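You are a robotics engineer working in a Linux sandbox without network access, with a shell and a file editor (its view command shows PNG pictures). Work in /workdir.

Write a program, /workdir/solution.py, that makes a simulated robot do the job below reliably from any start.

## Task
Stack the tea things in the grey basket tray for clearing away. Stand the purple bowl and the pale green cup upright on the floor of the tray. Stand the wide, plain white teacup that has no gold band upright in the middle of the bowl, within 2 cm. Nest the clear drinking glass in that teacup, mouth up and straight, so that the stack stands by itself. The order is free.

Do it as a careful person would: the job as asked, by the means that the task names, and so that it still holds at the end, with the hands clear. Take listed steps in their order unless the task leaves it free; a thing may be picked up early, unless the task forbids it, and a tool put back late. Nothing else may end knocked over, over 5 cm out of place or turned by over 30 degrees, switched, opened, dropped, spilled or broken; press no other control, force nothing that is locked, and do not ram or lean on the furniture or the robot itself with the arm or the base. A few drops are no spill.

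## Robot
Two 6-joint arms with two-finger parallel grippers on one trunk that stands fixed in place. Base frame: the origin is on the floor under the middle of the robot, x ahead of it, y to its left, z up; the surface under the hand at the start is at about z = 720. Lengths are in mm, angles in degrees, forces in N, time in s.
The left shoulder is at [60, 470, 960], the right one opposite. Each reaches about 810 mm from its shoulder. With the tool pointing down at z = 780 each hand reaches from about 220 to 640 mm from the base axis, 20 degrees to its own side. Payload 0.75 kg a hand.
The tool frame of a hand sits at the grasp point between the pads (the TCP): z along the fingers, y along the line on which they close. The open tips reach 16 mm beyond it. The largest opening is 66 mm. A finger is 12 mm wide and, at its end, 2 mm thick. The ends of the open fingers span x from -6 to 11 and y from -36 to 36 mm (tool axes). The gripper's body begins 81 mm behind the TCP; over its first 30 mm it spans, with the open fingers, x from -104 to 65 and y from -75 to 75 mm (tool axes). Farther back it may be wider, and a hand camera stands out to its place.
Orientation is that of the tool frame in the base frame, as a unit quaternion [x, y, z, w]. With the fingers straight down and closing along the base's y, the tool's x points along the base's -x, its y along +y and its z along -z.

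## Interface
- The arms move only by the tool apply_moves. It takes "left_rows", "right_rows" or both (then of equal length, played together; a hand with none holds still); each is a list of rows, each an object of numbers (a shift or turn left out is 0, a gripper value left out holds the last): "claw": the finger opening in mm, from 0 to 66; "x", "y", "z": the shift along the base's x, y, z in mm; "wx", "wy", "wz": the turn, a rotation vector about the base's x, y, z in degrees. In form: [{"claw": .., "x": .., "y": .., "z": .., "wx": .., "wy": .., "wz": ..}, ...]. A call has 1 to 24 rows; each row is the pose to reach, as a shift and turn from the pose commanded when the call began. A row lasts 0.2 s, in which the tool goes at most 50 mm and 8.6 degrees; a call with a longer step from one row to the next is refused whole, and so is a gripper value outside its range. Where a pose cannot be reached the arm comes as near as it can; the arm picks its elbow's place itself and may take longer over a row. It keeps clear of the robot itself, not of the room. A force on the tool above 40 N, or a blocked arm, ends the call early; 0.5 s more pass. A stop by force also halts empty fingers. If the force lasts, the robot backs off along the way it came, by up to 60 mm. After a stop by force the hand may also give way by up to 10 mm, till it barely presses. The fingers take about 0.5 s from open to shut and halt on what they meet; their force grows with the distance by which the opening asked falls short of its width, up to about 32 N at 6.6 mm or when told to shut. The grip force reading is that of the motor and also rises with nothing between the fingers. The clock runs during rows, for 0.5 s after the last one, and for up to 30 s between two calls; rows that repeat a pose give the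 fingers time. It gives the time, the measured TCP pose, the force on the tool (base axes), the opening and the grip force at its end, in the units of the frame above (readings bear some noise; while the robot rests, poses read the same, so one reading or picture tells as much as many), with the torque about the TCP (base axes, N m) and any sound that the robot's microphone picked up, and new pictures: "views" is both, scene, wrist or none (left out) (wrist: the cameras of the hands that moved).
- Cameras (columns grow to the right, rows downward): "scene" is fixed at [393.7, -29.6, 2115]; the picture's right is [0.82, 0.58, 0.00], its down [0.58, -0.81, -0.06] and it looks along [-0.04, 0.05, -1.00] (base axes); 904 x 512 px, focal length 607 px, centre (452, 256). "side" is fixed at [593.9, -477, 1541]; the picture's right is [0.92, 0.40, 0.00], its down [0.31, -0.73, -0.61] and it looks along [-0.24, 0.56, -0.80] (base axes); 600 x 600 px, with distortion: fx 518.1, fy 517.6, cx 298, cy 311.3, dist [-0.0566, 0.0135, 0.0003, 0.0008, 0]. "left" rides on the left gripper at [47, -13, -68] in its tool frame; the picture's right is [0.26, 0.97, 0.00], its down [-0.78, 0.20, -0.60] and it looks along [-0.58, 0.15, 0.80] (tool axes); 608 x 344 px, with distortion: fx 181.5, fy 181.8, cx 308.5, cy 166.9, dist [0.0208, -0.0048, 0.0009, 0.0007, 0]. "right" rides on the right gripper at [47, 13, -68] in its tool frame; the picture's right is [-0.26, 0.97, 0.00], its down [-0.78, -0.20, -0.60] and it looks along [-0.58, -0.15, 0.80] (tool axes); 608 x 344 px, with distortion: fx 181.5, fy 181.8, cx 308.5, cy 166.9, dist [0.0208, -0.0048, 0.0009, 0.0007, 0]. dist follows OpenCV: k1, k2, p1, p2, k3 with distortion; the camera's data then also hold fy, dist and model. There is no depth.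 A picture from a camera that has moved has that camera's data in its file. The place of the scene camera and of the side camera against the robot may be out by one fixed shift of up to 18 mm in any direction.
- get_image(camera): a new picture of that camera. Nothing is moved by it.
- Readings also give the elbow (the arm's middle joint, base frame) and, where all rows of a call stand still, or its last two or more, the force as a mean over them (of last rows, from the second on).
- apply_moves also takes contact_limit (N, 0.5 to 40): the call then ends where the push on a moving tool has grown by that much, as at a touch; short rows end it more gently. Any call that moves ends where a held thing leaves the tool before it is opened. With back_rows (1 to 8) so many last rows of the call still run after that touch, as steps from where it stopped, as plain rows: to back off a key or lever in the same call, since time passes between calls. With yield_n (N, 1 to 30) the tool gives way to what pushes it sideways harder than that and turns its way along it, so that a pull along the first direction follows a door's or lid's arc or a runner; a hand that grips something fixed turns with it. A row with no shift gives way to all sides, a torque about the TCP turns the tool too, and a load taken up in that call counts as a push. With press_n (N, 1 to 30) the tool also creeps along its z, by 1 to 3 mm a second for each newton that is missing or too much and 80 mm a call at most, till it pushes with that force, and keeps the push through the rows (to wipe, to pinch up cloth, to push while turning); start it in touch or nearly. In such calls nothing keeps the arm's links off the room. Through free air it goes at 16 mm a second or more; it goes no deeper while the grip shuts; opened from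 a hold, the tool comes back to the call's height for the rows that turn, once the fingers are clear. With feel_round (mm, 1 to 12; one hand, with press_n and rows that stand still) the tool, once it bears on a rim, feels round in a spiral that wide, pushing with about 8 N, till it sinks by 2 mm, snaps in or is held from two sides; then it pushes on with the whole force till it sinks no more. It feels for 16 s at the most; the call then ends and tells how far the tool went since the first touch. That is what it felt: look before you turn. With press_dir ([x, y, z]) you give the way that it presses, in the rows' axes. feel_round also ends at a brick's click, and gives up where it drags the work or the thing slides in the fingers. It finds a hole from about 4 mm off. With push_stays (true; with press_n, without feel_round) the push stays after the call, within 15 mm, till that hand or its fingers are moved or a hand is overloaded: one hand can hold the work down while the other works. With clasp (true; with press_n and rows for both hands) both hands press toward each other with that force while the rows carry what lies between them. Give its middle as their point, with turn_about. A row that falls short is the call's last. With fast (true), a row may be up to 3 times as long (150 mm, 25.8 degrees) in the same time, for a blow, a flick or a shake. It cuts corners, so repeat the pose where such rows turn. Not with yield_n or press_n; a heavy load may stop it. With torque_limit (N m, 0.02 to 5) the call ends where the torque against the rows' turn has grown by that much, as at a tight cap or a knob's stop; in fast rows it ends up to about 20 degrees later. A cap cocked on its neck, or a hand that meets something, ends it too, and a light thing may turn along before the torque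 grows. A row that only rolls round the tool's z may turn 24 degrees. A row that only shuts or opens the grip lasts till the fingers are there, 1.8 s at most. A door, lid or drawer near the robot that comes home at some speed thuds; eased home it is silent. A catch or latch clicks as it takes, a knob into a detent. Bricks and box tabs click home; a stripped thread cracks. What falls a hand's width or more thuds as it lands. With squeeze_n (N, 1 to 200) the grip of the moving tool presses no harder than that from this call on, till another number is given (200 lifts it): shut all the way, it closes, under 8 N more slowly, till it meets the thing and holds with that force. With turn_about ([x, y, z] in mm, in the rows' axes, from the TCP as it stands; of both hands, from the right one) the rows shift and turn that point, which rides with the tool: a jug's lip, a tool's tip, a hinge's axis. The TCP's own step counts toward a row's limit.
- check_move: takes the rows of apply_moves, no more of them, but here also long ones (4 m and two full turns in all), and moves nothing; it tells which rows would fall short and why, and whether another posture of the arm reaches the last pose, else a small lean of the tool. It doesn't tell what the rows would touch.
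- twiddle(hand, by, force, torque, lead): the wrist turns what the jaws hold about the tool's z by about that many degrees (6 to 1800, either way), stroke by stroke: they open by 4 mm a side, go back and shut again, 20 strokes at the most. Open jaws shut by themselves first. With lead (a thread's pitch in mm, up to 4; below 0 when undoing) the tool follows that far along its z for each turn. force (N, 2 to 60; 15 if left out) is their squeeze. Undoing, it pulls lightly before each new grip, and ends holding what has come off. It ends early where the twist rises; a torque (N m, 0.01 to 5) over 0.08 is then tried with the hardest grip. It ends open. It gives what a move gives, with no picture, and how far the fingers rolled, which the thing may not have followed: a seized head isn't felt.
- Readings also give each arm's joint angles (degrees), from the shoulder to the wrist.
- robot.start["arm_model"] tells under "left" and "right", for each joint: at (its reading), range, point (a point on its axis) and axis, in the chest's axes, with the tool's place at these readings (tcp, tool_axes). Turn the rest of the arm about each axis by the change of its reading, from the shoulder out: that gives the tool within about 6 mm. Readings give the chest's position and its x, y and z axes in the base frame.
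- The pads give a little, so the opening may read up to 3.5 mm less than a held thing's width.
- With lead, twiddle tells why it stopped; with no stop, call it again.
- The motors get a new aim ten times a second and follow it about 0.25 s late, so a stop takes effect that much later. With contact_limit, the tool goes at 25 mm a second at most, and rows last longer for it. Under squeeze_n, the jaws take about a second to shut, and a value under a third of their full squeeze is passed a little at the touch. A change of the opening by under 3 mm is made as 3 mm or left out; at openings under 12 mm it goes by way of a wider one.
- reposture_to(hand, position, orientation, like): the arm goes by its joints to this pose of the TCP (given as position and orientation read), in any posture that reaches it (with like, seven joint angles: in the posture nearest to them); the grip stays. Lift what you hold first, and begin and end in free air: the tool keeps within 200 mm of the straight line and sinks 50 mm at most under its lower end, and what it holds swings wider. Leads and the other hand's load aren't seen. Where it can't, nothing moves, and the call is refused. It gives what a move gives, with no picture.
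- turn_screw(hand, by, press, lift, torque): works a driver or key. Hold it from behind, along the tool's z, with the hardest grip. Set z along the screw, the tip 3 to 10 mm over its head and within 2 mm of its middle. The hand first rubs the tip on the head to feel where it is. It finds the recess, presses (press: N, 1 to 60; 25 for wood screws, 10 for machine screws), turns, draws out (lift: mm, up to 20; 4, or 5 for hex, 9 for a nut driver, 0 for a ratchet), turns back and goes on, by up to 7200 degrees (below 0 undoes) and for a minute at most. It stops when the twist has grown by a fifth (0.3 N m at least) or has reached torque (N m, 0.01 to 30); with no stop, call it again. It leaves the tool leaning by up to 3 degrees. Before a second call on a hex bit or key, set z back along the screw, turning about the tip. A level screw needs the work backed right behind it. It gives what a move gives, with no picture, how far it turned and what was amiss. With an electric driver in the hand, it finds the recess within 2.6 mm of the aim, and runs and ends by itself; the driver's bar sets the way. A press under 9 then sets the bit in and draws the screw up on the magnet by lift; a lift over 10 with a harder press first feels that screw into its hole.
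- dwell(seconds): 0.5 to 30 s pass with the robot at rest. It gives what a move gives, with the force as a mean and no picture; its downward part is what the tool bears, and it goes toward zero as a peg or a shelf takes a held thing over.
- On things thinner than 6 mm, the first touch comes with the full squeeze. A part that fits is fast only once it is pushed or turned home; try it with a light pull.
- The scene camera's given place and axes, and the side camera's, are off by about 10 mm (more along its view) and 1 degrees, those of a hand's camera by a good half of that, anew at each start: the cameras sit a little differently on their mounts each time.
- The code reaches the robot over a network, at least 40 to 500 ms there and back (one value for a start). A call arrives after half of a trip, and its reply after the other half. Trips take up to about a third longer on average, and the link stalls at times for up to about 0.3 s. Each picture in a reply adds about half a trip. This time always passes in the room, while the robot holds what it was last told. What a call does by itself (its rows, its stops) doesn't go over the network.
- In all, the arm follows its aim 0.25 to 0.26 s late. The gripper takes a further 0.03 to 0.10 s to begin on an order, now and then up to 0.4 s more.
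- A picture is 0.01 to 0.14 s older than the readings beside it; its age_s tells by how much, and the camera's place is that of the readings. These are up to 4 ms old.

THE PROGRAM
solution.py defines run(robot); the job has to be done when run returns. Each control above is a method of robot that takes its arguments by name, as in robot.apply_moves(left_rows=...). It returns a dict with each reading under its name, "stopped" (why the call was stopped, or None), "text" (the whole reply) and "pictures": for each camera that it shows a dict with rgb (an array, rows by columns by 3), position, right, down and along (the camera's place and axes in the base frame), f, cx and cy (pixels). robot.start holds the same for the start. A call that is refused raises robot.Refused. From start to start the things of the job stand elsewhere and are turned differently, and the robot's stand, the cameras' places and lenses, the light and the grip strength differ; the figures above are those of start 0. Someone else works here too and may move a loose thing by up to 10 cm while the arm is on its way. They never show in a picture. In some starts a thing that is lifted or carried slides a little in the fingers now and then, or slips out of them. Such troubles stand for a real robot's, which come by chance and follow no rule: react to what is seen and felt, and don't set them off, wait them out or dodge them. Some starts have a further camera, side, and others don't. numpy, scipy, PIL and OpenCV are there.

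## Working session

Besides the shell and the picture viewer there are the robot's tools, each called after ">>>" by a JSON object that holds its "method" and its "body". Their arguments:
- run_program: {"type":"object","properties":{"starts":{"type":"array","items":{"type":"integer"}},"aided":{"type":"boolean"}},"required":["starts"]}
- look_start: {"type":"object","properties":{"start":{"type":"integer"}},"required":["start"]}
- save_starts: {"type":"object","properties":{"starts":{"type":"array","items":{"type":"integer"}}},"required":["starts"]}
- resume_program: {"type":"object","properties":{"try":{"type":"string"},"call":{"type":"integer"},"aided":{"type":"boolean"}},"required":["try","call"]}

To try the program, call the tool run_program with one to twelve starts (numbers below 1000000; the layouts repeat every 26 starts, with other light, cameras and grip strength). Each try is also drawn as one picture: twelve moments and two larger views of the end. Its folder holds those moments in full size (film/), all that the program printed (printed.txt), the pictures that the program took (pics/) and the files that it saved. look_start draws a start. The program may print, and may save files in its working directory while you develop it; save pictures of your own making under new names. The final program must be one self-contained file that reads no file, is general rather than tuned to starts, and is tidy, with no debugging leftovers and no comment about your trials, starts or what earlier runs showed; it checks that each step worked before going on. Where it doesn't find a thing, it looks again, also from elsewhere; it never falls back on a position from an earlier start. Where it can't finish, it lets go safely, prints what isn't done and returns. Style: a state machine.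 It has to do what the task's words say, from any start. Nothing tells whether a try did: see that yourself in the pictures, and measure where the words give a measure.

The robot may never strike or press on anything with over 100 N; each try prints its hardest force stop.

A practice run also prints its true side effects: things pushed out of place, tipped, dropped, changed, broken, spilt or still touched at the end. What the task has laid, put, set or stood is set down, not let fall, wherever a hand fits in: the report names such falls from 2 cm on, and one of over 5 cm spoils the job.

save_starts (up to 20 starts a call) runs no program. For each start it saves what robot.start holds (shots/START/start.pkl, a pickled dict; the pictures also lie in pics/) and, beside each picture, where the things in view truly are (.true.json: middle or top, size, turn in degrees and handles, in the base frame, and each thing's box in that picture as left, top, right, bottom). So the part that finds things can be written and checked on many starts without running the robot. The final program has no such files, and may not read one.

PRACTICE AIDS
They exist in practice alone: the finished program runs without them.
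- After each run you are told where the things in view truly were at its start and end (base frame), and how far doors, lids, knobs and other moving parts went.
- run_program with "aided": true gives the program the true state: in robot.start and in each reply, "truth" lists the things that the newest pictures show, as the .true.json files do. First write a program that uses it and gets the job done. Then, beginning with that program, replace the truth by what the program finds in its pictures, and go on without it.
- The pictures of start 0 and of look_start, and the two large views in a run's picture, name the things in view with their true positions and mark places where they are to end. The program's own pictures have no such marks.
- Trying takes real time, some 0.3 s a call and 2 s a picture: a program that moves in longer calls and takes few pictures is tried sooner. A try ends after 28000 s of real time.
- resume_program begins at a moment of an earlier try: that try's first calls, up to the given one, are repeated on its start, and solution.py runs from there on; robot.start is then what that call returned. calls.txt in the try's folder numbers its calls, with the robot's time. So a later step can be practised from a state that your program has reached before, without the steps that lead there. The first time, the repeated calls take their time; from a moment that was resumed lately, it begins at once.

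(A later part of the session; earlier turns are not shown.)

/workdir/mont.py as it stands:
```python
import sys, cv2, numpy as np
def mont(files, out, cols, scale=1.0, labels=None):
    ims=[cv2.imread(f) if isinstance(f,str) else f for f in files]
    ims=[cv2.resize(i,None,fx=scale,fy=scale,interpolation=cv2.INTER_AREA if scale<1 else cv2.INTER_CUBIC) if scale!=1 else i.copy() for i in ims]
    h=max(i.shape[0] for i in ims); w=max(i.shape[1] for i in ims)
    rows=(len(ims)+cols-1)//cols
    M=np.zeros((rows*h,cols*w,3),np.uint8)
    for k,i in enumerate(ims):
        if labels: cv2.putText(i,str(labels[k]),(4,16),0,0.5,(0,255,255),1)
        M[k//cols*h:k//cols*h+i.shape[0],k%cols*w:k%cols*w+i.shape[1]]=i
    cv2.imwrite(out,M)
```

View /workdir/v/a.png

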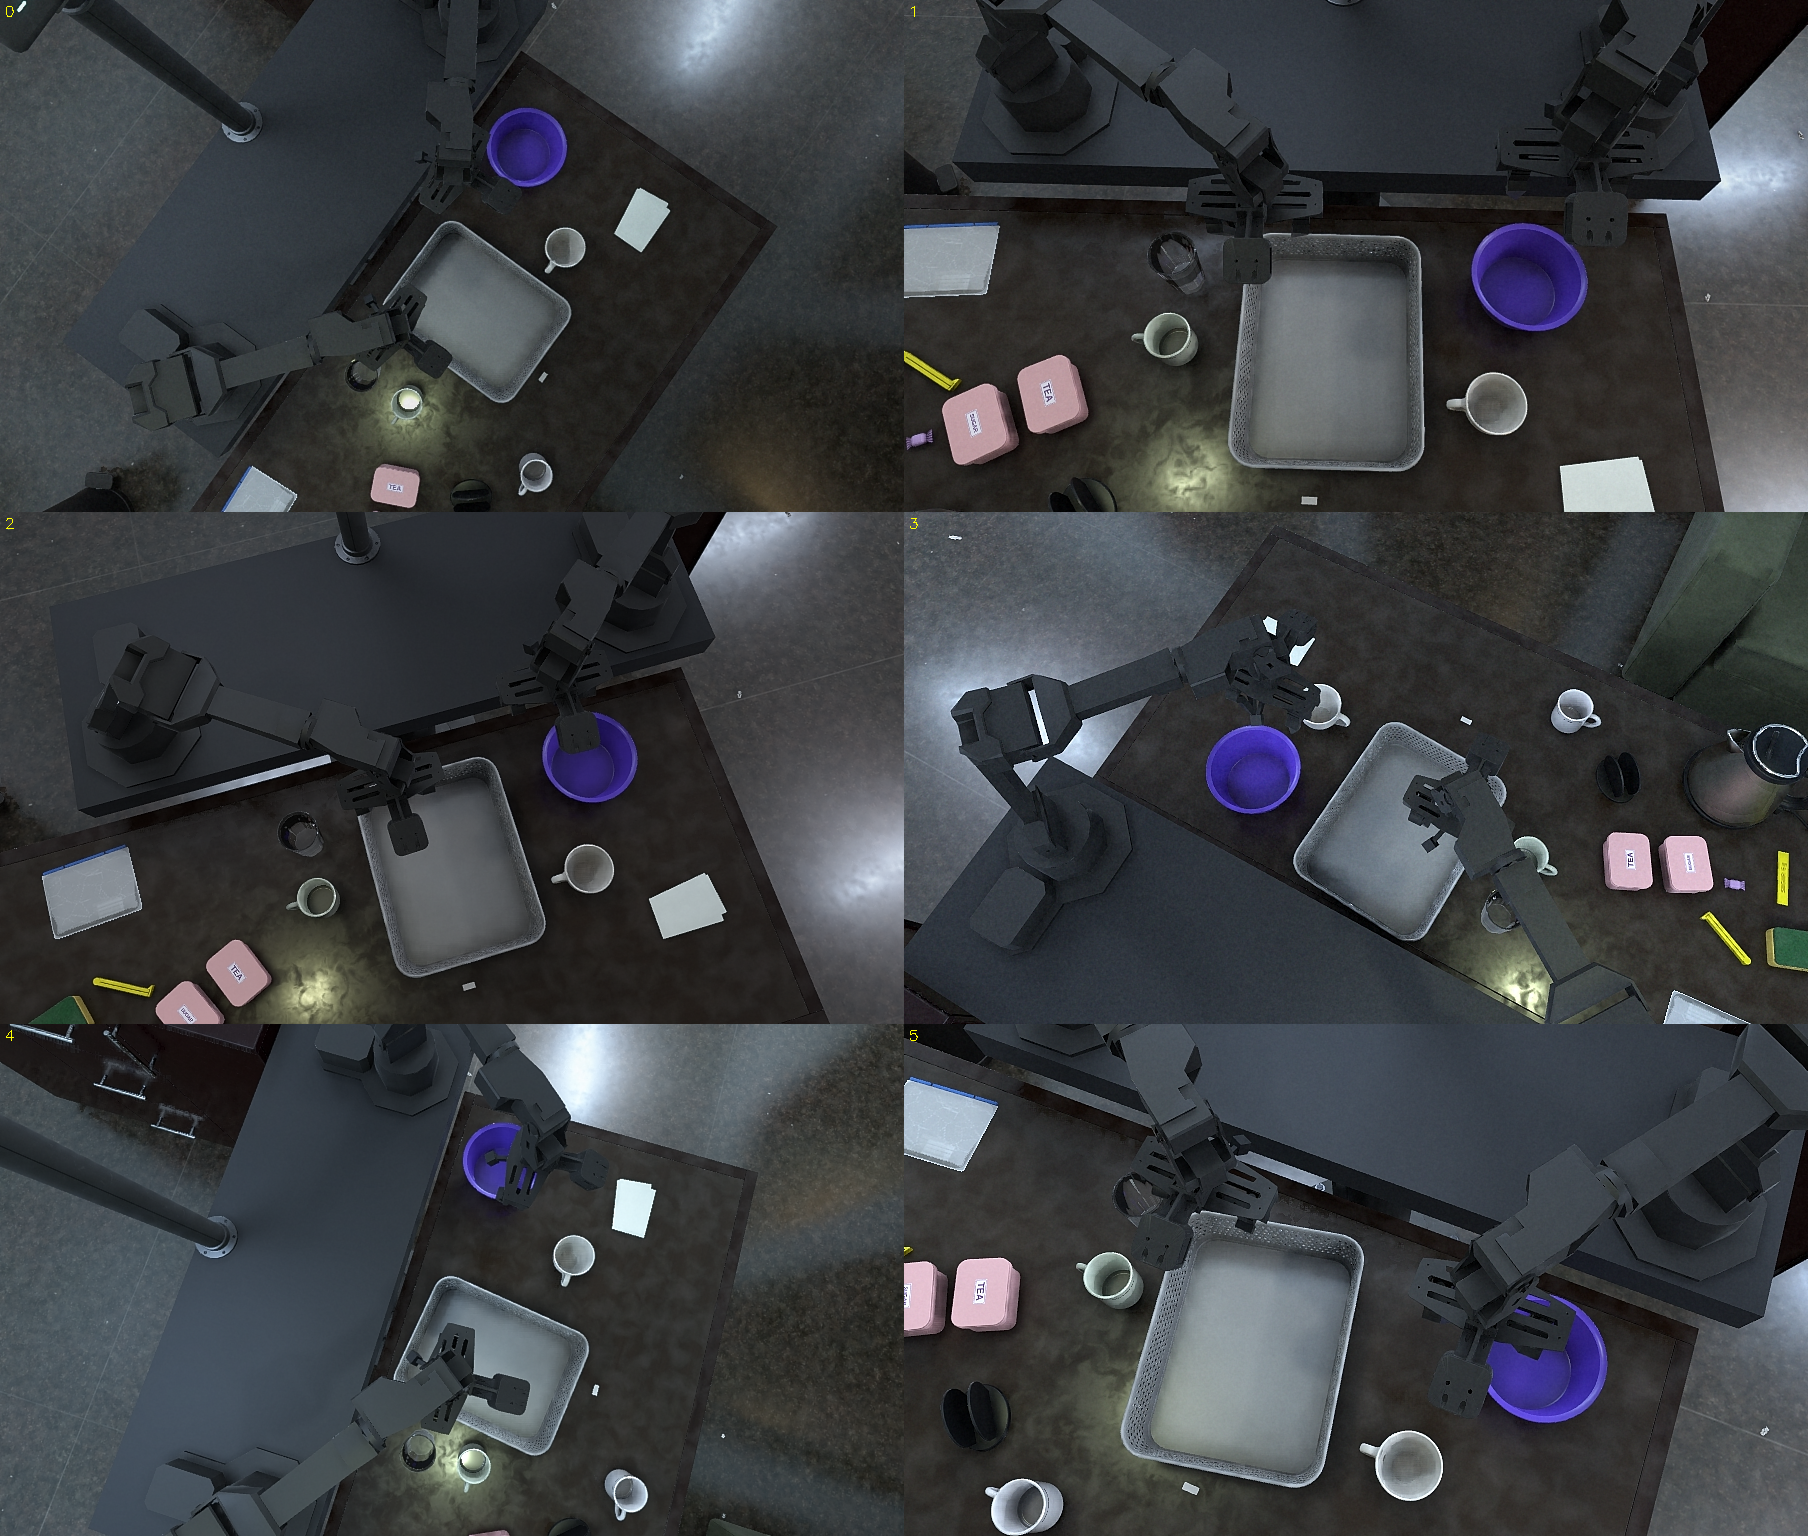

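View /workdir/v/b.png

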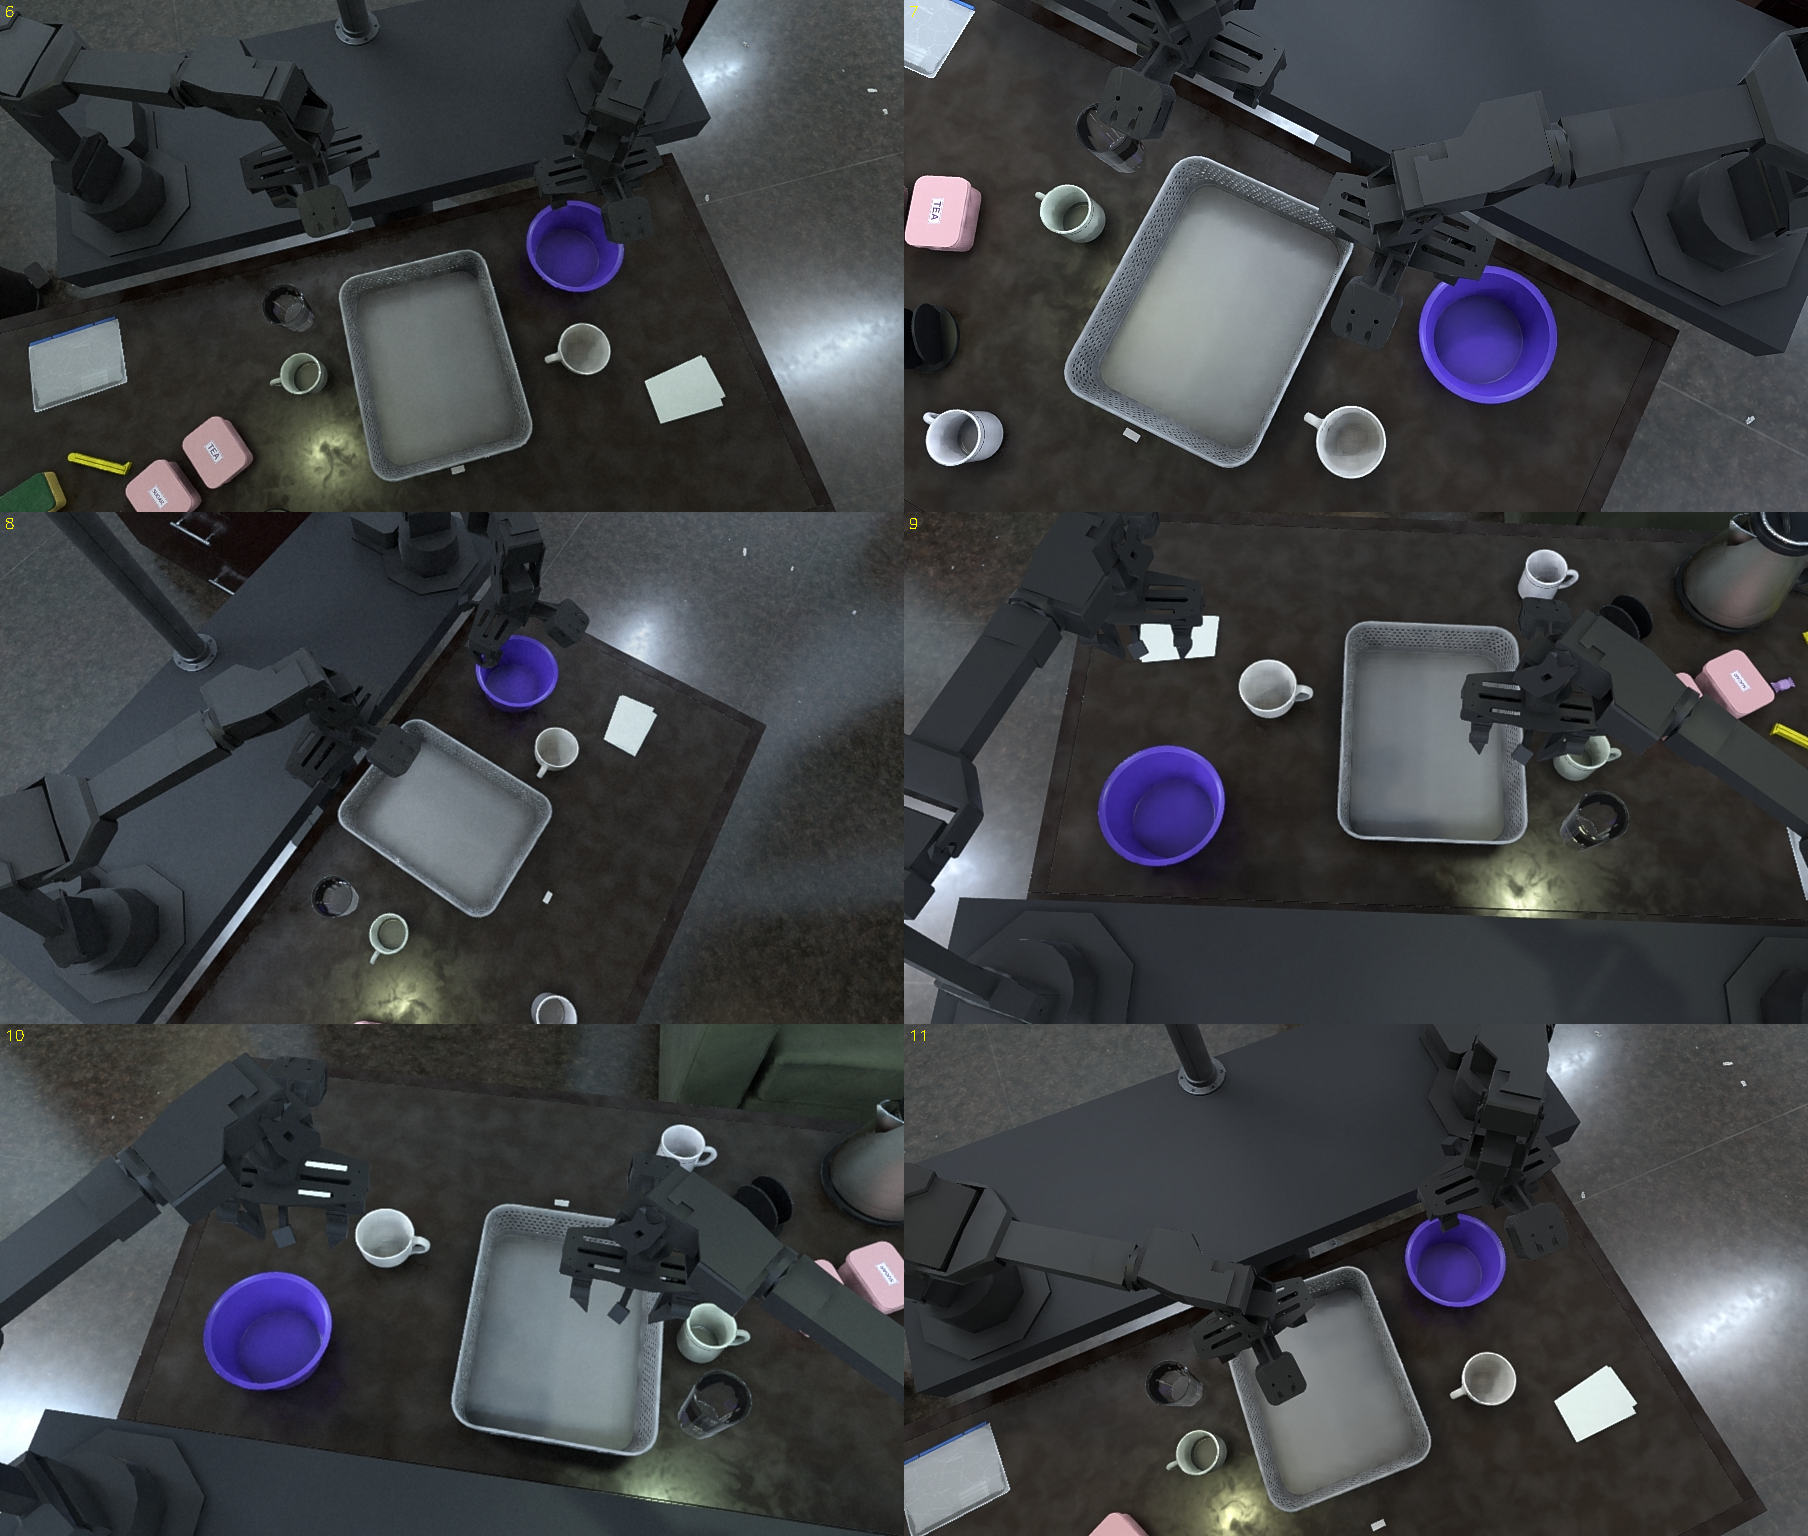

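```bash
cd /workdir; python3 - <<'E'
from mont import mont
import json,cv2,numpy as np
ims=[]
for name in ['drinking glass','gold-banded cup','teacup']:
  for s in [1,2,6,7,8,9,10,12]:
    t=json.load(open(f'shots/{s}/pics/000_scene.true.json'))
    im=cv2.imread(f'shots/{s}/pics/000_scene.png')
    o=[o for o in t['things'] if o['name']==name and 'box' in o]
    if not o: ims.append(np.zeros((100,100,3),np.uint8)); continue
    b=o[0]['box']; cx=(b[0]+b[2])//2; cy=(b[1]+b[3])//2
    im=cv2.copyMakeBorder(im,60,60,60,60,0)
    c=im[cy+10:cy+110,cx+10:cx+110]
    if name=='drinking glass': c=np.clip((c/255.)**0.6*255,0,255).astype(np.uint8)
    ims.append(c)
mont(ims,'v/a.png',8,scale=2.3)
mont([f'shots/{s}/pics/000_{c}.png' for s in (1,3,5) for c in ('left','right')],'v/b.png',2,scale=1.3)
import pickle
for s in range(13):
    d=pickle.load(open(f'shots/{s}/start.pkl','rb'))
    print(s,list(d['pictures']),d['left_position'],d['right_position'],d['chest position'], d['arm_model']['left']['point'][1])
    for c in ['scene','side','left']:
        if c in d['pictures']:
            p=d['pictures'][c]; print('    ',c,p['position'],p['along'],p['f'],p['rgb'].shape,p.get('dist'))
E
```

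```text
0 ['scene', 'right', 'left', 'side'] [261.2, 125.3, 1084.7] [327.4, -136.1, 1030.6] [-0.1, 0.1, 959.9] [60.0, 470.0, 0.0]
     scene [ 393.7  -29.6 2115. ] [-0.0351  0.0494 -0.9982] 606.6 (512, 904, 3) None
     side [ 593.9 -477.  1541. ] [-0.2394  0.5569 -0.7953] 518.1 (600, 600, 3) [-0.0566  0.0135  0.0003  0.0008  0.    ]
     left [ 214.4  112.6 1152.7] [ 0.5715  0.1582 -0.8053] 181.5 (344, 608, 3) [ 0.0208 -0.0048  0.0009  0.0007  0.    ]
1 ['scene', 'right', 'left', 'side'] [339.7, 244.4, 1072.9] [344.5, -79.5, 966.6] [-0.1, 0.1, 960.1] [60.0, 470.0, 0.0]
     scene [ 663.8   31.9 1669.7] [-0.3995 -0.0114 -0.9167] 615.4 (512, 904, 3) None
     side [ 786.4 -655.1 1729.8] [-0.3447  0.5852 -0.734 ] 775.5 (600, 600, 3) [-0.0566  0.0135  0.0003  0.0008  0.    ]
     left [ 292.8  231.3 1141. ] [ 0.5725  0.1565 -0.8048] 181.5 (344, 608, 3) [ 0.0208 -0.0048  0.0009  0.0007  0.    ]
2 ['scene', 'right', 'left', 'side'] [303.5, 183.4, 1096.8] [348.9, -58.0, 996.0] [-0.1, -0.1, 959.9] [60.0, 470.0, 0.0]
     scene [ 635.9  -37.7 2047.6] [-0.2694  0.0744 -0.9602] 703.4 (512, 904, 3) None
     side [1047.3 -661.8 2120.5] [-0.4284  0.4568 -0.7796] 775.5 (600, 600, 3) [-0.0566  0.0135  0.0003  0.0008  0.    ]
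     left [ 256.3  170.2 1164.4] [ 0.5733  0.1578 -0.804 ] 181.5 (344, 608, 3) [ 0.0208 -0.0048  0.0009  0.0007  0.    ]
3 ['scene', 'right', 'left', 'side'] [362.5, 209.2, 1049.0] [336.7, -108.6, 1015.3] [-0.0, 0.2, 960.0] [60.0, 470.0, 0.0]
     scene [  18.2 -133.4 2025.1] [ 0.311   0.1689 -0.9353] 703.4 (512, 904, 3) None
     side [ 758.5 -251.  1541.1] [-0.4678  0.3758 -0.8   ] 581.0 (600, 600, 3) [-0.0566  0.0135  0.0003  0.0008  0.    ]
     left [ 315.5  195.9 1117. ] [ 0.5705  0.1574 -0.8061] 181.5 (344, 608, 3) [ 0.0208 -0.0048  0.0009  0.0007  0.    ]
4 ['scene', 'right', 'left', 'side'] [352.8, 224.7, 1009.5] [332.8, -120.2, 1014.3] [0.1, -0.0, 959.9] [60.0, 470.0, 0.0]
     scene [ 330.7  -70.7 1777.8] [-0.0346  0.1129 -0.993 ] 463.9 (512, 904, 3) None
     side [ 675.3 -462.2 1519.3] [-0.3485  0.5428 -0.7641] 529.7 (600, 600, 3) [-0.0566  0.0135  0.0003  0.0008  0.    ]
     left [ 305.9  211.7 1077.3] [ 0.5709  0.1552 -0.8062] 181.5 (344, 608, 3) [ 0.0208 -0.0048  0.0009  0.0007  0.    ]
5 ['scene', 'right', 'left', 'side'] [372.7, 245.6, 1002.5] [346.0, -73.0, 966.8] [-0.1, 0.0, 960.1] [60.0, 470.0, 0.0]
     scene [ 606.9  196.9 1720.2] [-0.2957 -0.1139 -0.9485] 703.4 (512, 904, 3) None
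     side [ 538.5 -475.5 1525.5] [-0.1886  0.5855 -0.7884] 542.8 (600, 600, 3) [-0.0566  0.0135  0.0003  0.0008  0.    ]
     left [ 325.7  232.4 1070.7] [ 0.57    0.1576 -0.8064] 181.5 (344, 608, 3) [ 0.0208 -0.0048  0.0009  0.0007  0.    ]
6 ['scene', 'right', 'left', 'side'] [341.9, 241.9, 1028.3] [272.5, -98.1, 1083.5] [0.0, -0.1, 960.0] [60.0, 470.0, 0.0]
     scene [ 599.2   -8.5 1689.1] [-0.311   0.0801 -0.947 ] 529.2 (512, 904, 3) None
     side [ 859.2 -850.8 2089.7] [-0.302   0.5604 -0.7712] 775.5 (600, 600, 3) [-0.0566  0.0135  0.0003  0.0008  0.    ]
     left [ 297.8  229.6 1091.5] [ 0.5721  0.1573 -0.8049] 181.5 (344, 608, 3) [ 0.0208 -0.0048  0.0009  0.0007  0.    ]
7 ['scene', 'right', 'left', 'side'] [323.2, 144.6, 1015.6] [274.0, -93.8, 1063.6] [-0.2, -0.2, 959.8] [60.0, 470.0, 0.0]
     scene [ 491.3  177.9 1713.5] [-0.1955 -0.1071 -0.9748] 703.4 (512, 904, 3) None
     side [ 853.4 -323.9 1469.3] [-0.576   0.3842 -0.7216] 562.0 (600, 600, 3) [-0.0566  0.0135  0.0003  0.0008  0.    ]
     left [ 276.5  131.4 1083.7] [ 0.5728  0.1589 -0.8042] 181.5 (344, 608, 3) [ 0.0208 -0.0048  0.0009  0.0007  0.    ]
8 ['scene', 'right', 'left', 'side'] [359.7, 213.9, 1041.9] [282.7, -64.6, 1061.9] [0.2, 0.0, 960.1] [60.0, 470.0, 0.0]
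     scene [ 534.5 -180.9 1682.7] [-0.1841  0.2934 -0.9381] 466.8 (512, 904, 3) None
     side [1246.8 -666.4 1980.3] [-0.5632  0.4554 -0.6895] 775.5 (600, 600, 3) [-0.0566  0.0135  0.0003  0.0008  0.    ]
     left [ 312.6  201.1 1110.1] [ 0.5692  0.1586 -0.8068] 181.5 (344, 608, 3) [ 0.0208 -0.0048  0.0009  0.0007  0.    ]
9 ['scene', 'right', 'left', 'side'] [449.6, 347.9, 1010.7] [347.2, -69.8, 1005.0] [-0.0, -0.1, 960.0] [60.0, 470.0, 0.0]
     scene [  65.8  102.4 1726.5] [ 0.3283  0.0137 -0.9445] 672.6 (512, 904, 3) None
     side [ 985.8 -399.2 1811.2] [-0.5161  0.3792 -0.768 ] 771.4 (600, 600, 3) [-0.0566  0.0135  0.0003  0.0008  0.    ]
     left [ 402.7  335.3 1079.2] [ 0.5684  0.1541 -0.8082] 181.5 (344, 608, 3) [ 0.0208 -0.0048  0.0009  0.0007  0.    ]
10 ['scene', 'right', 'left', 'side'] [328.8, 259.3, 1096.4] [345.0, -77.7, 999.1] [-0.0, -0.0, 960.0] [60.0, 470.0, 0.0]
     scene [   2.4   54.8 1704.1] [ 0.4392  0.0745 -0.8953] 703.4 (512, 904, 3) None
     side [ 670.9 -427.8 1503.5] [-0.3482  0.5509 -0.7584] 538.4 (600, 600, 3) [-0.0566  0.0135  0.0003  0.0008  0.    ]
     left [ 281.3  246.6 1164.6] [ 0.5694  0.1571 -0.8069] 181.5 (344, 608, 3) [ 0.0208 -0.0048  0.0009  0.0007  0.    ]
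11 ['scene', 'right', 'left', 'side'] [345.9, 235.8, 1090.4] [347.8, -63.9, 966.5] [-0.1, 0.0, 960.0] [60.0, 470.0, 0.0]
     scene [ 543.8  -16.6 1702.8] [-0.2898  0.1259 -0.9488] 549.1 (512, 904, 3) None
     side [ 692.2 -863.5 2138.3] [-0.1974  0.5614 -0.8036] 775.5 (600, 600, 3) [-0.0566  0.0135  0.0003  0.0008  0.    ]
     left [ 298.9  222.6 1158.2] [ 0.5722  0.1596 -0.8044] 181.5 (344, 608, 3) [ 0.0208 -0.0048  0.0009  0.0007  0.    ]
12 ['scene', 'right', 'left', 'side'] [378.3, 178.3, 1003.0] [328.9, -130.5, 1005.7] [0.0, -0.1, 960.2] [60.0, 470.0, 0.0]
     scene [ 309.3 -485.1 1955.6] [ 8.000e-04  3.905e-01 -9.206e-01] 703.4 (512, 904, 3) None
     side [ 713.2 -465.2 1459.6] [-0.3941  0.5475 -0.7382] 563.6 (600, 600, 3) [-0.0566  0.0135  0.0003  0.0008  0.    ]
     left [ 331.3  165.3 1071.1] [ 0.5682  0.1622 -0.8068] 181.5 (344, 608, 3) [ 0.0208 -0.0048  0.0009  0.0007  0.    ]
```

View /workdir/v/a.png

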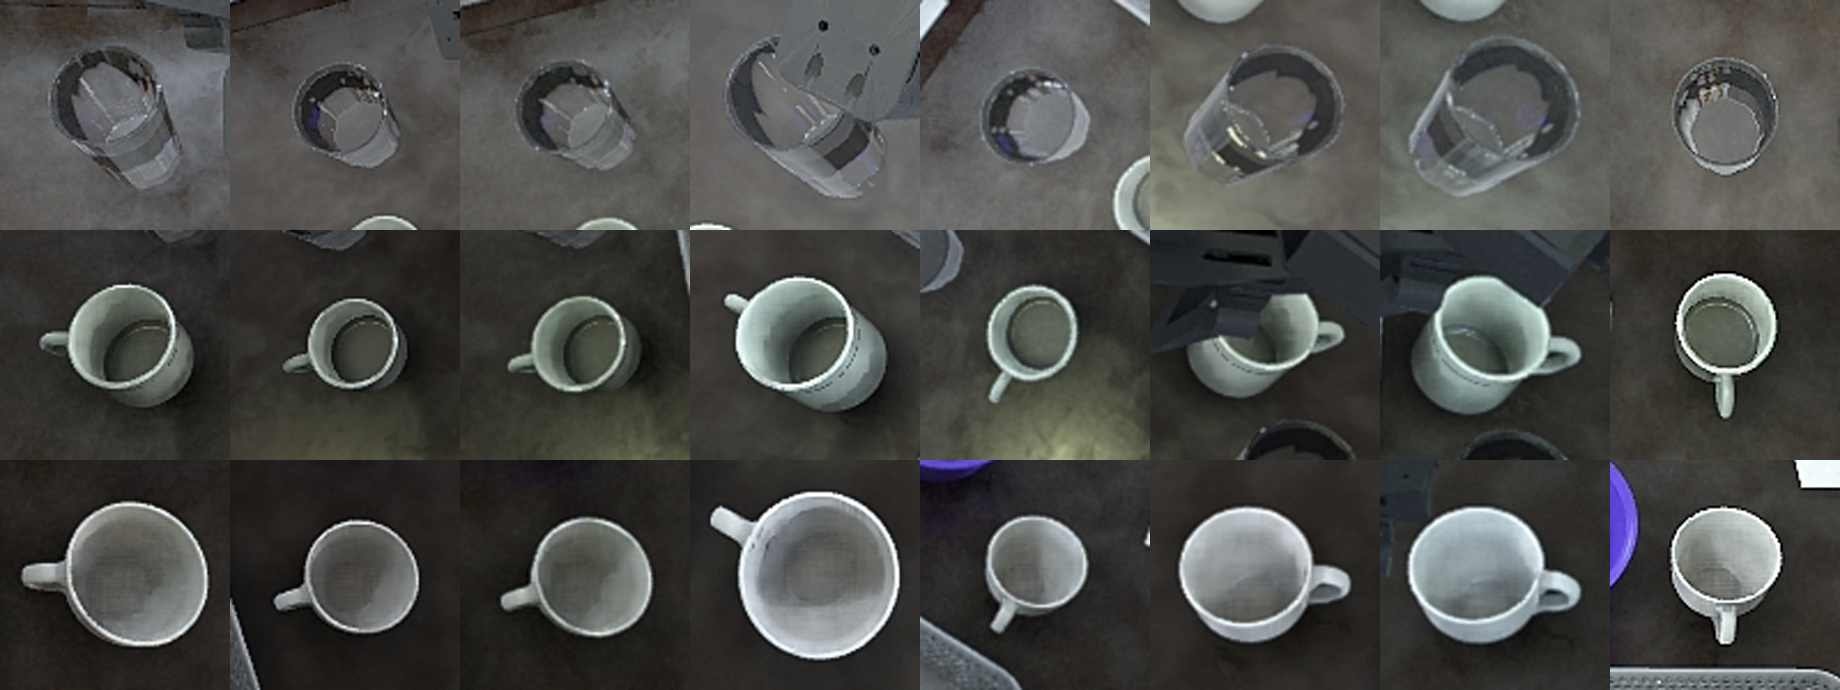

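View /workdir/v/b.png

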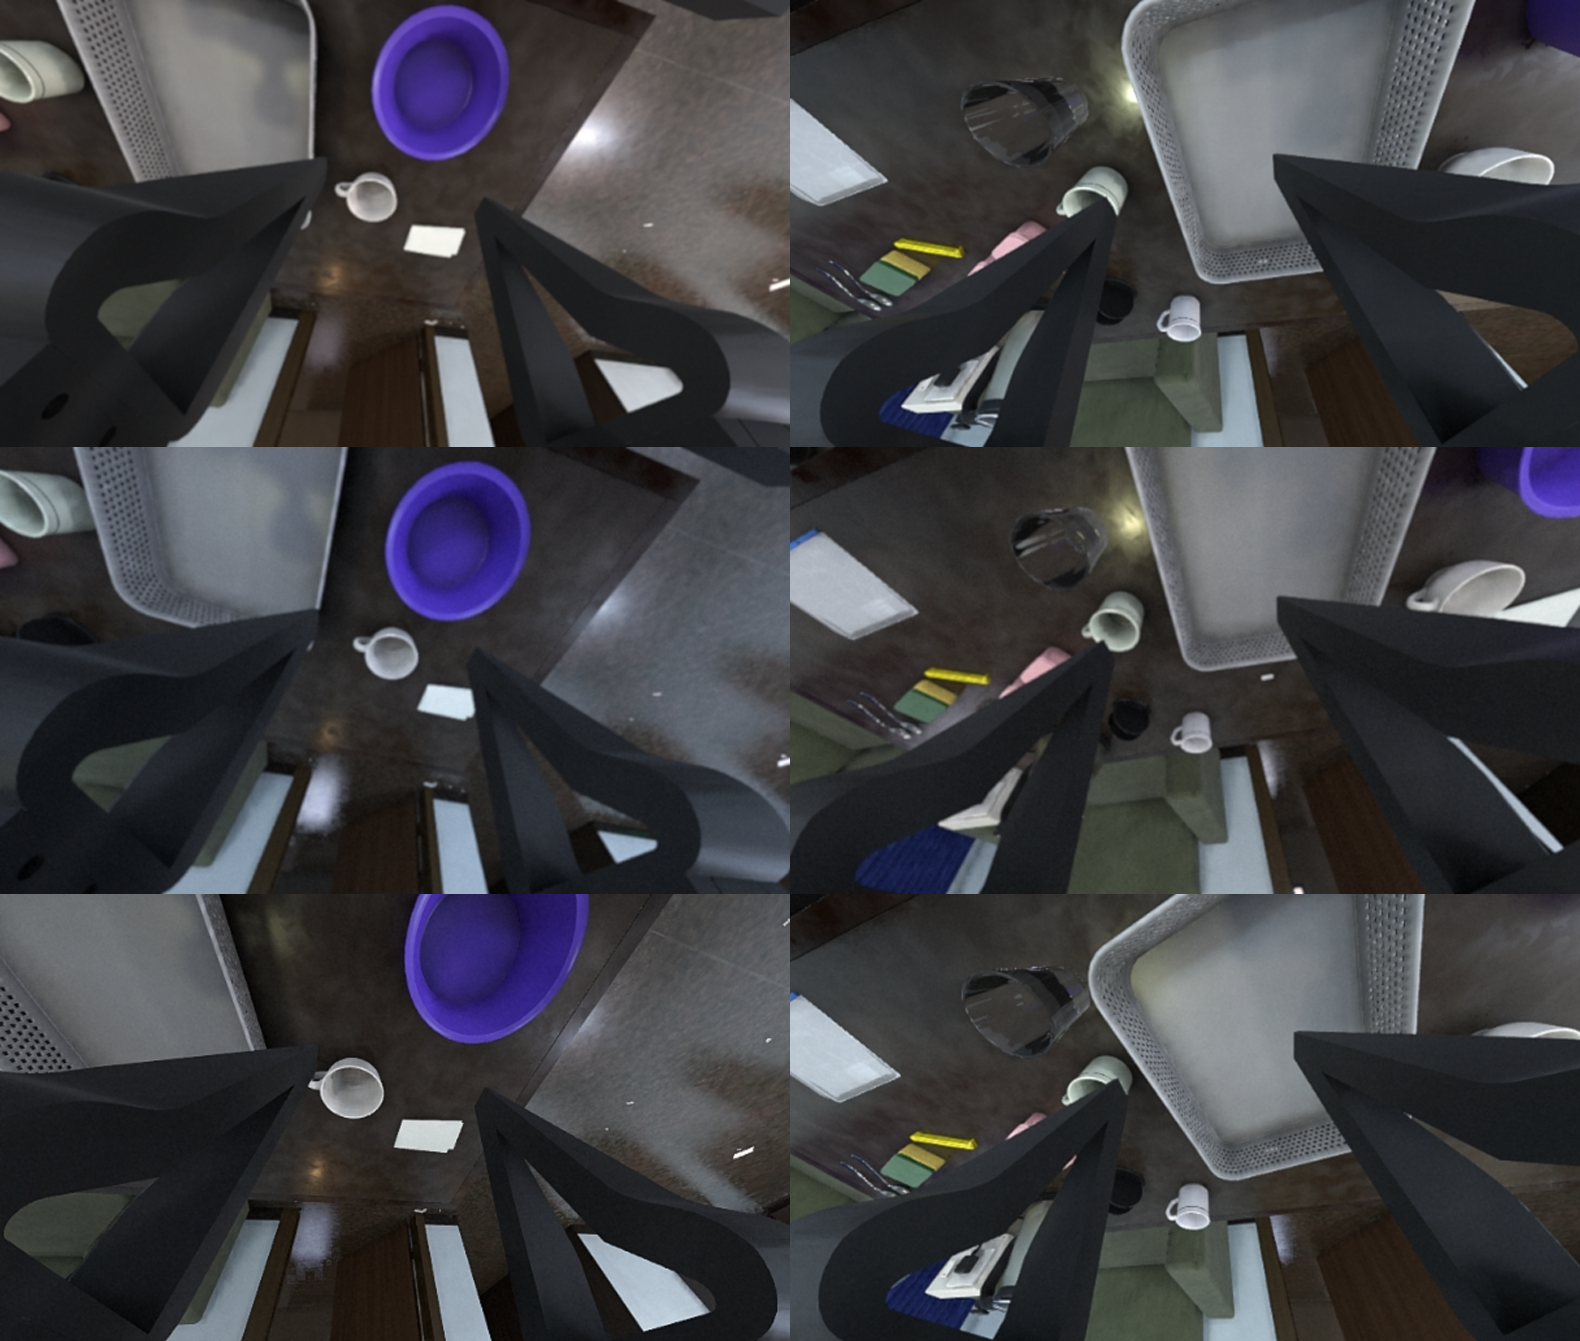

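```bash
cd /workdir; cat > solution.py <<'E'
import numpy as np, pickle, os, time
from scipy.spatial.transform import Rotation as Rot
LOG=[]
def Rdown(yaw):
    return Rot.from_euler('z',yaw,degrees=True)*Rot.from_quat([0,1,0,0])
class R:
    def __init__(s,robot):
        s.r=robot; s.last=robot.start
    def pose(s,h):
        return np.array(s.last[h+'_position']),Rot.from_quat(s.last[h+'_orientation'])
    def go(s,h,p,Rt,claw=None,views=None,step=35,tag='',**kw):
        p0,R0=s.pose(h)
        d=np.array(p)-p0; w=(Rt*R0.inv()).as_rotvec(degrees=True)
        n=int(max(1,np.ceil(np.linalg.norm(d)/step),np.ceil(np.linalg.norm(w)/7)))
        rows=[]
        for i in range(1,n+1):
            f=i/n
            r=dict(x=d[0]*f,y=d[1]*f,z=d[2]*f,wx=w[0]*f,wy=w[1]*f,wz=w[2]*f)
            if claw is not None: r['claw']=claw
            rows.append({k:float(v) for k,v in r.items()})
        if len(rows)<24: rows.append(rows[-1])
        if views: kw['views']=views
        s.last=s.r.apply_moves(**{h+'_rows':rows},**kw)
        p1,R1=s.pose(h)
        print(tag,h,'t',s.last['t'],'tgt',np.round(p,1),'err',np.round(p1-p,1),np.round((R1*Rt.inv()).as_rotvec(degrees=True),1),'F',s.last[h+'_wrist_force'],'w',s.last[h+'_grip_width'],s.last['stopped'])
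        LOG.append((tag,h,s.last))
def run(robot):
    print(os.getcwd(), os.listdir('.'))
    s=R(robot)
    T={}
    print(type(robot.start['truth']))
    tr=robot.start['truth']
    for o in (tr if isinstance(tr,list) else tr['things']):
        if 'centre' in o: T[o['name']]=o
    LOG.append(('start','',robot.start))
    for h,names,sg in (('left',['purple plastic bowl','teacup'],1),('right',['drinking glass','gold-banded cup'],-1)):
        for nm in names:
            o=T[nm]; c=np.array(o['centre'][:2]); top=o['foot_top_z'][1]
            for k,(yaw,dz) in enumerate([(0,120),(0,60),(-45*sg,60),(45*sg,60)]):
                p=[c[0],c[1]+sg*30,max(top+dz,860)]
                s.go(h,p,Rdown(yaw),tag=nm+'_a')
                s.go(h,p,Rdown(yaw),views='wrist',tag=nm)
        for k,(yaw,dz) in enumerate([(0,120),(-45*sg,60),(45*sg,60)]):
            s.go(h,[380,sg*40,810+dz],Rdown(yaw),views='wrist',tag='tray')
        for c in (50,30,15,0,66):
            s.go(h,[380,sg*40,870],Rdown(45*sg),claw=c,views='wrist',tag='claw%d'%c)
        s.go(h,[250,sg*450,1000],Rdown(0),views='both',tag='park')
    print(s.last['text'])
    pickle.dump(LOG,open('log.pkl','wb'))
E
```

```text
(no output)
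```

>>> {"method": "run_program", "body": {"starts": [1], "aided": true}}

```text
start 1: the program ran to its end; ended at 88 s after 50 calls; force stops 0; side effects: none; picture: runs/002_start1/film.png
truly, at the start (base frame, mm): purple plastic bowl middle [329.0, 299.0, 760.0], turned 62.0 degrees; grey basket tray top [440.0, 0.0, 723.0], turned -90.0 degrees; gold-banded cup middle [435.0, -254.0, 755.0], turned -90.0 degrees; teacup middle [520.0, 228.0, 751.0], turned -90.0 degrees; purple tub top [329.0, 299.0, 724.0], turned 62.0 degrees; drinking glass middle [320.0, -240.0, 774.0], turned -90.0 degrees; teacup top [520.0, 240.0, 727.0], turned -90.0 degrees; grey basket tray middle [440.0, 0.0, 754.0], turned -90.0 degrees; small paper scrap middle [654.0, -23.0, 721.0], its own corners [[649.0, -12.0, 721.0], [649.0, -34.0, 721.0], [659.0, -34.0, 721.0], [659.0, -12.0, 720.0]], 100% lying open; pink tea box lid middle [520.0, -405.0, 765.0], turned 25.0 degrees; pink tea box middle [520.0, -405.0, 743.0], turned 25.0 degrees
truly, at the end (base frame, mm): purple plastic bowl middle [329.0, 299.0, 760.0], turned 62.0 degrees; grey basket tray top [440.0, 0.0, 723.0], turned -90.0 degrees; gold-banded cup middle [435.0, -254.0, 755.0], turned -90.0 degrees; teacup middle [520.0, 228.0, 751.0], turned -90.0 degrees; purple tub top [329.0, 299.0, 724.0], turned 62.0 degrees; drinking glass middle [320.0, -240.0, 774.0], turned -90.0 degrees; teacup top [520.0, 240.0, 727.0], turned -90.0 degrees; left zip lip middle [231.0, -595.0, 723.0], turned -86.0 degrees; clear zip bag middle [298.0, -650.0, 727.0]; middle zip lip middle [235.0, -655.0, 723.0], turned -86.0 degrees; pink tea box lid middle [520.0, -405.0, 765.0], turned 25.0 degrees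; pink tea box middle [520.0, -405.0, 743.0], turned 25.0 degrees; right zip lip middle [239.0, -714.0, 723.0], turned -86.0 degrees; pink sugar box lid middle [565.0, -500.0, 765.0], turned 28.0 degrees; bag clip catch middle [505.0, -572.0, 725.0], turned to -0.0 degrees (shut 0.0, open 35.0); bag clip arm middle [482.0, -613.0, 725.0], turned to 0.0 degrees (shut 0.0, open 70.0)
truly, parts that move: bag clip catch turns from 0 (shut) to 35 (open) degrees: -0 at the start, -0 to -0 on the way, -0 at the end; bag clip arm turns from 0 (shut) to 70 (open) degrees: 0 at the start, 0 to 0 on the way, 0 at the end
, -5.9, -2.5] w 66.1 None
gold-banded cup_a right t 61.5 tgt [ 435. -284.  860.] err [3.2 0.6 5.2] [ 0.5 -0.3 -0.1] F [3.8, 1.3, 6.7] w 66.1 None
gold-banded cup right t 62.5 tgt [ 435. -284.  860.] err [-0.4 -0.3 -0.8] [-0.1 -0.3  0.3] F [0.1, 0.6, 4.0] w 66.1 None
gold-banded cup_a right t 64.8 tgt [ 435. -284.  860.] err [-2.7  0.5 -2.9] [-0.3  0.4 -0.1] F [-6.2, -3.1, 2.2] w 66.1 None
gold-banded cup right t 65.8 tgt [ 435. -284.  860.] err [-1.9  0.2 -2.5] [-0.1  0.3  0. ] F [-12.6, -5.8, -1.5] w 66.1 None
gold-banded cup_a right t 69.3 tgt [ 435. -284.  860.] err [ 1.  -1.8  1.3] [-1.3  0.4 -0.3] F [-12.9, -7.2, -0.8] w 66.1 None
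gold-banded cup right t 70.3 tgt [ 435. -284.  860.] err [2.4 2.3 0.1] [ 0.2 -0.2  0.4] F [6.1, 4.9, 2.9] w 66.1 None
tray right t 72.8 tgt [380 -40 930] err [ 0.5 -2.3 -2.4] [-0.2  0.2 -0.6] F [-15.6, -21.5, -5.1] w 66.1 None
tray right t 75.1 tgt [380 -40 870] err [0.2 1.3 4.5] [0.3 0.7 0. ] F [-1.1, -1.4, 4.4] w 66.1 None
tray right t 78.5 tgt [380 -40 870] err [-0.9 -2.5 -4.4] [-1.4 -0.   0.4] F [-14.0, -19.3, -1.7] w 66.1 None
claw50 right t 79.6 tgt [380 -40 870] err [-1.3  0.6 -4.7] [-0.7  0.2  0.1] F [-1.4, -1.1, 0.1] w 50.2 None
claw30 right t 80.7 tgt [380 -40 870] err [ 0.   0.8 -4.7] [-0.2  0.3 -0.2] F [8.5, 13.8, 0.7] w 30.0 None
claw15 right t 81.8 tgt [380 -40 870] err [-0.4  0.  -7.2] [-0.1  0.6 -0.2] F [14.8, 21.1, -1.4] w 14.8 None
claw0 right t 82.9 tgt [380 -40 870] err [ 0.1 -1.4 -3.3] [-0.3  0.2 -0. ] F [14.6, 20.0, -1.4] w 0.0 None
claw66 right t 84.0 tgt [380 -40 870] err [ 0.3 -1.9 -1.1] [-0.3 -0.   0.1] F [7.5, 9.9, -4.0] w 66.1 None
park right t 87.4 tgt [ 250 -450 1000] err [ 4.2  6.1 24.7] [ 2.9  1.3 -0.1] F [12.0, 2.1, 4.6] w 66.1 None
t: 87.4
left_position: [252.4, 445.4, 1025.7]
left_orientation: [0.002, 1.0, -0.026, -0.013]
left_wrist_force: [2.7, 0.4, -1.6]
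left_ft_torque: [-0.09, 0.01, -0.01]
left_grip_width: 65.7
left_grasp_force: 0.0
left_joint angles: [4.1, -30.5, 0.0, 125.0, 3.1, 86.8, 3.6]
left_elbow: [-39.9, 476.9, 1249.0]
right_position: [254.2, -443.9, 1024.7]
right_orientation: [0.001, 1.0, 0.025, -0.011]
right_wrist_force: [12.0, 2.1, 4.6]
right_ft_torque: [-0.06, -0.36, -0.03]
right_grip_width: 66.1
right_grasp_force: 0.1
right_joint angles: [4.6, -30.2, 0.0, 125.0, 3.0, 86.3, 4.4]
right_elbow: [-39.1, -478.0, 1249.0]
right joints allow a turn about the tool's z of: [170.0, -180.0]
chest position: [-0.1, 0.1, 960.1]
chest axes: [[1.0, 0.0, 0.0], [0.0, 1.0, 0.0], [0.0, 0.0, 1.0]]
```

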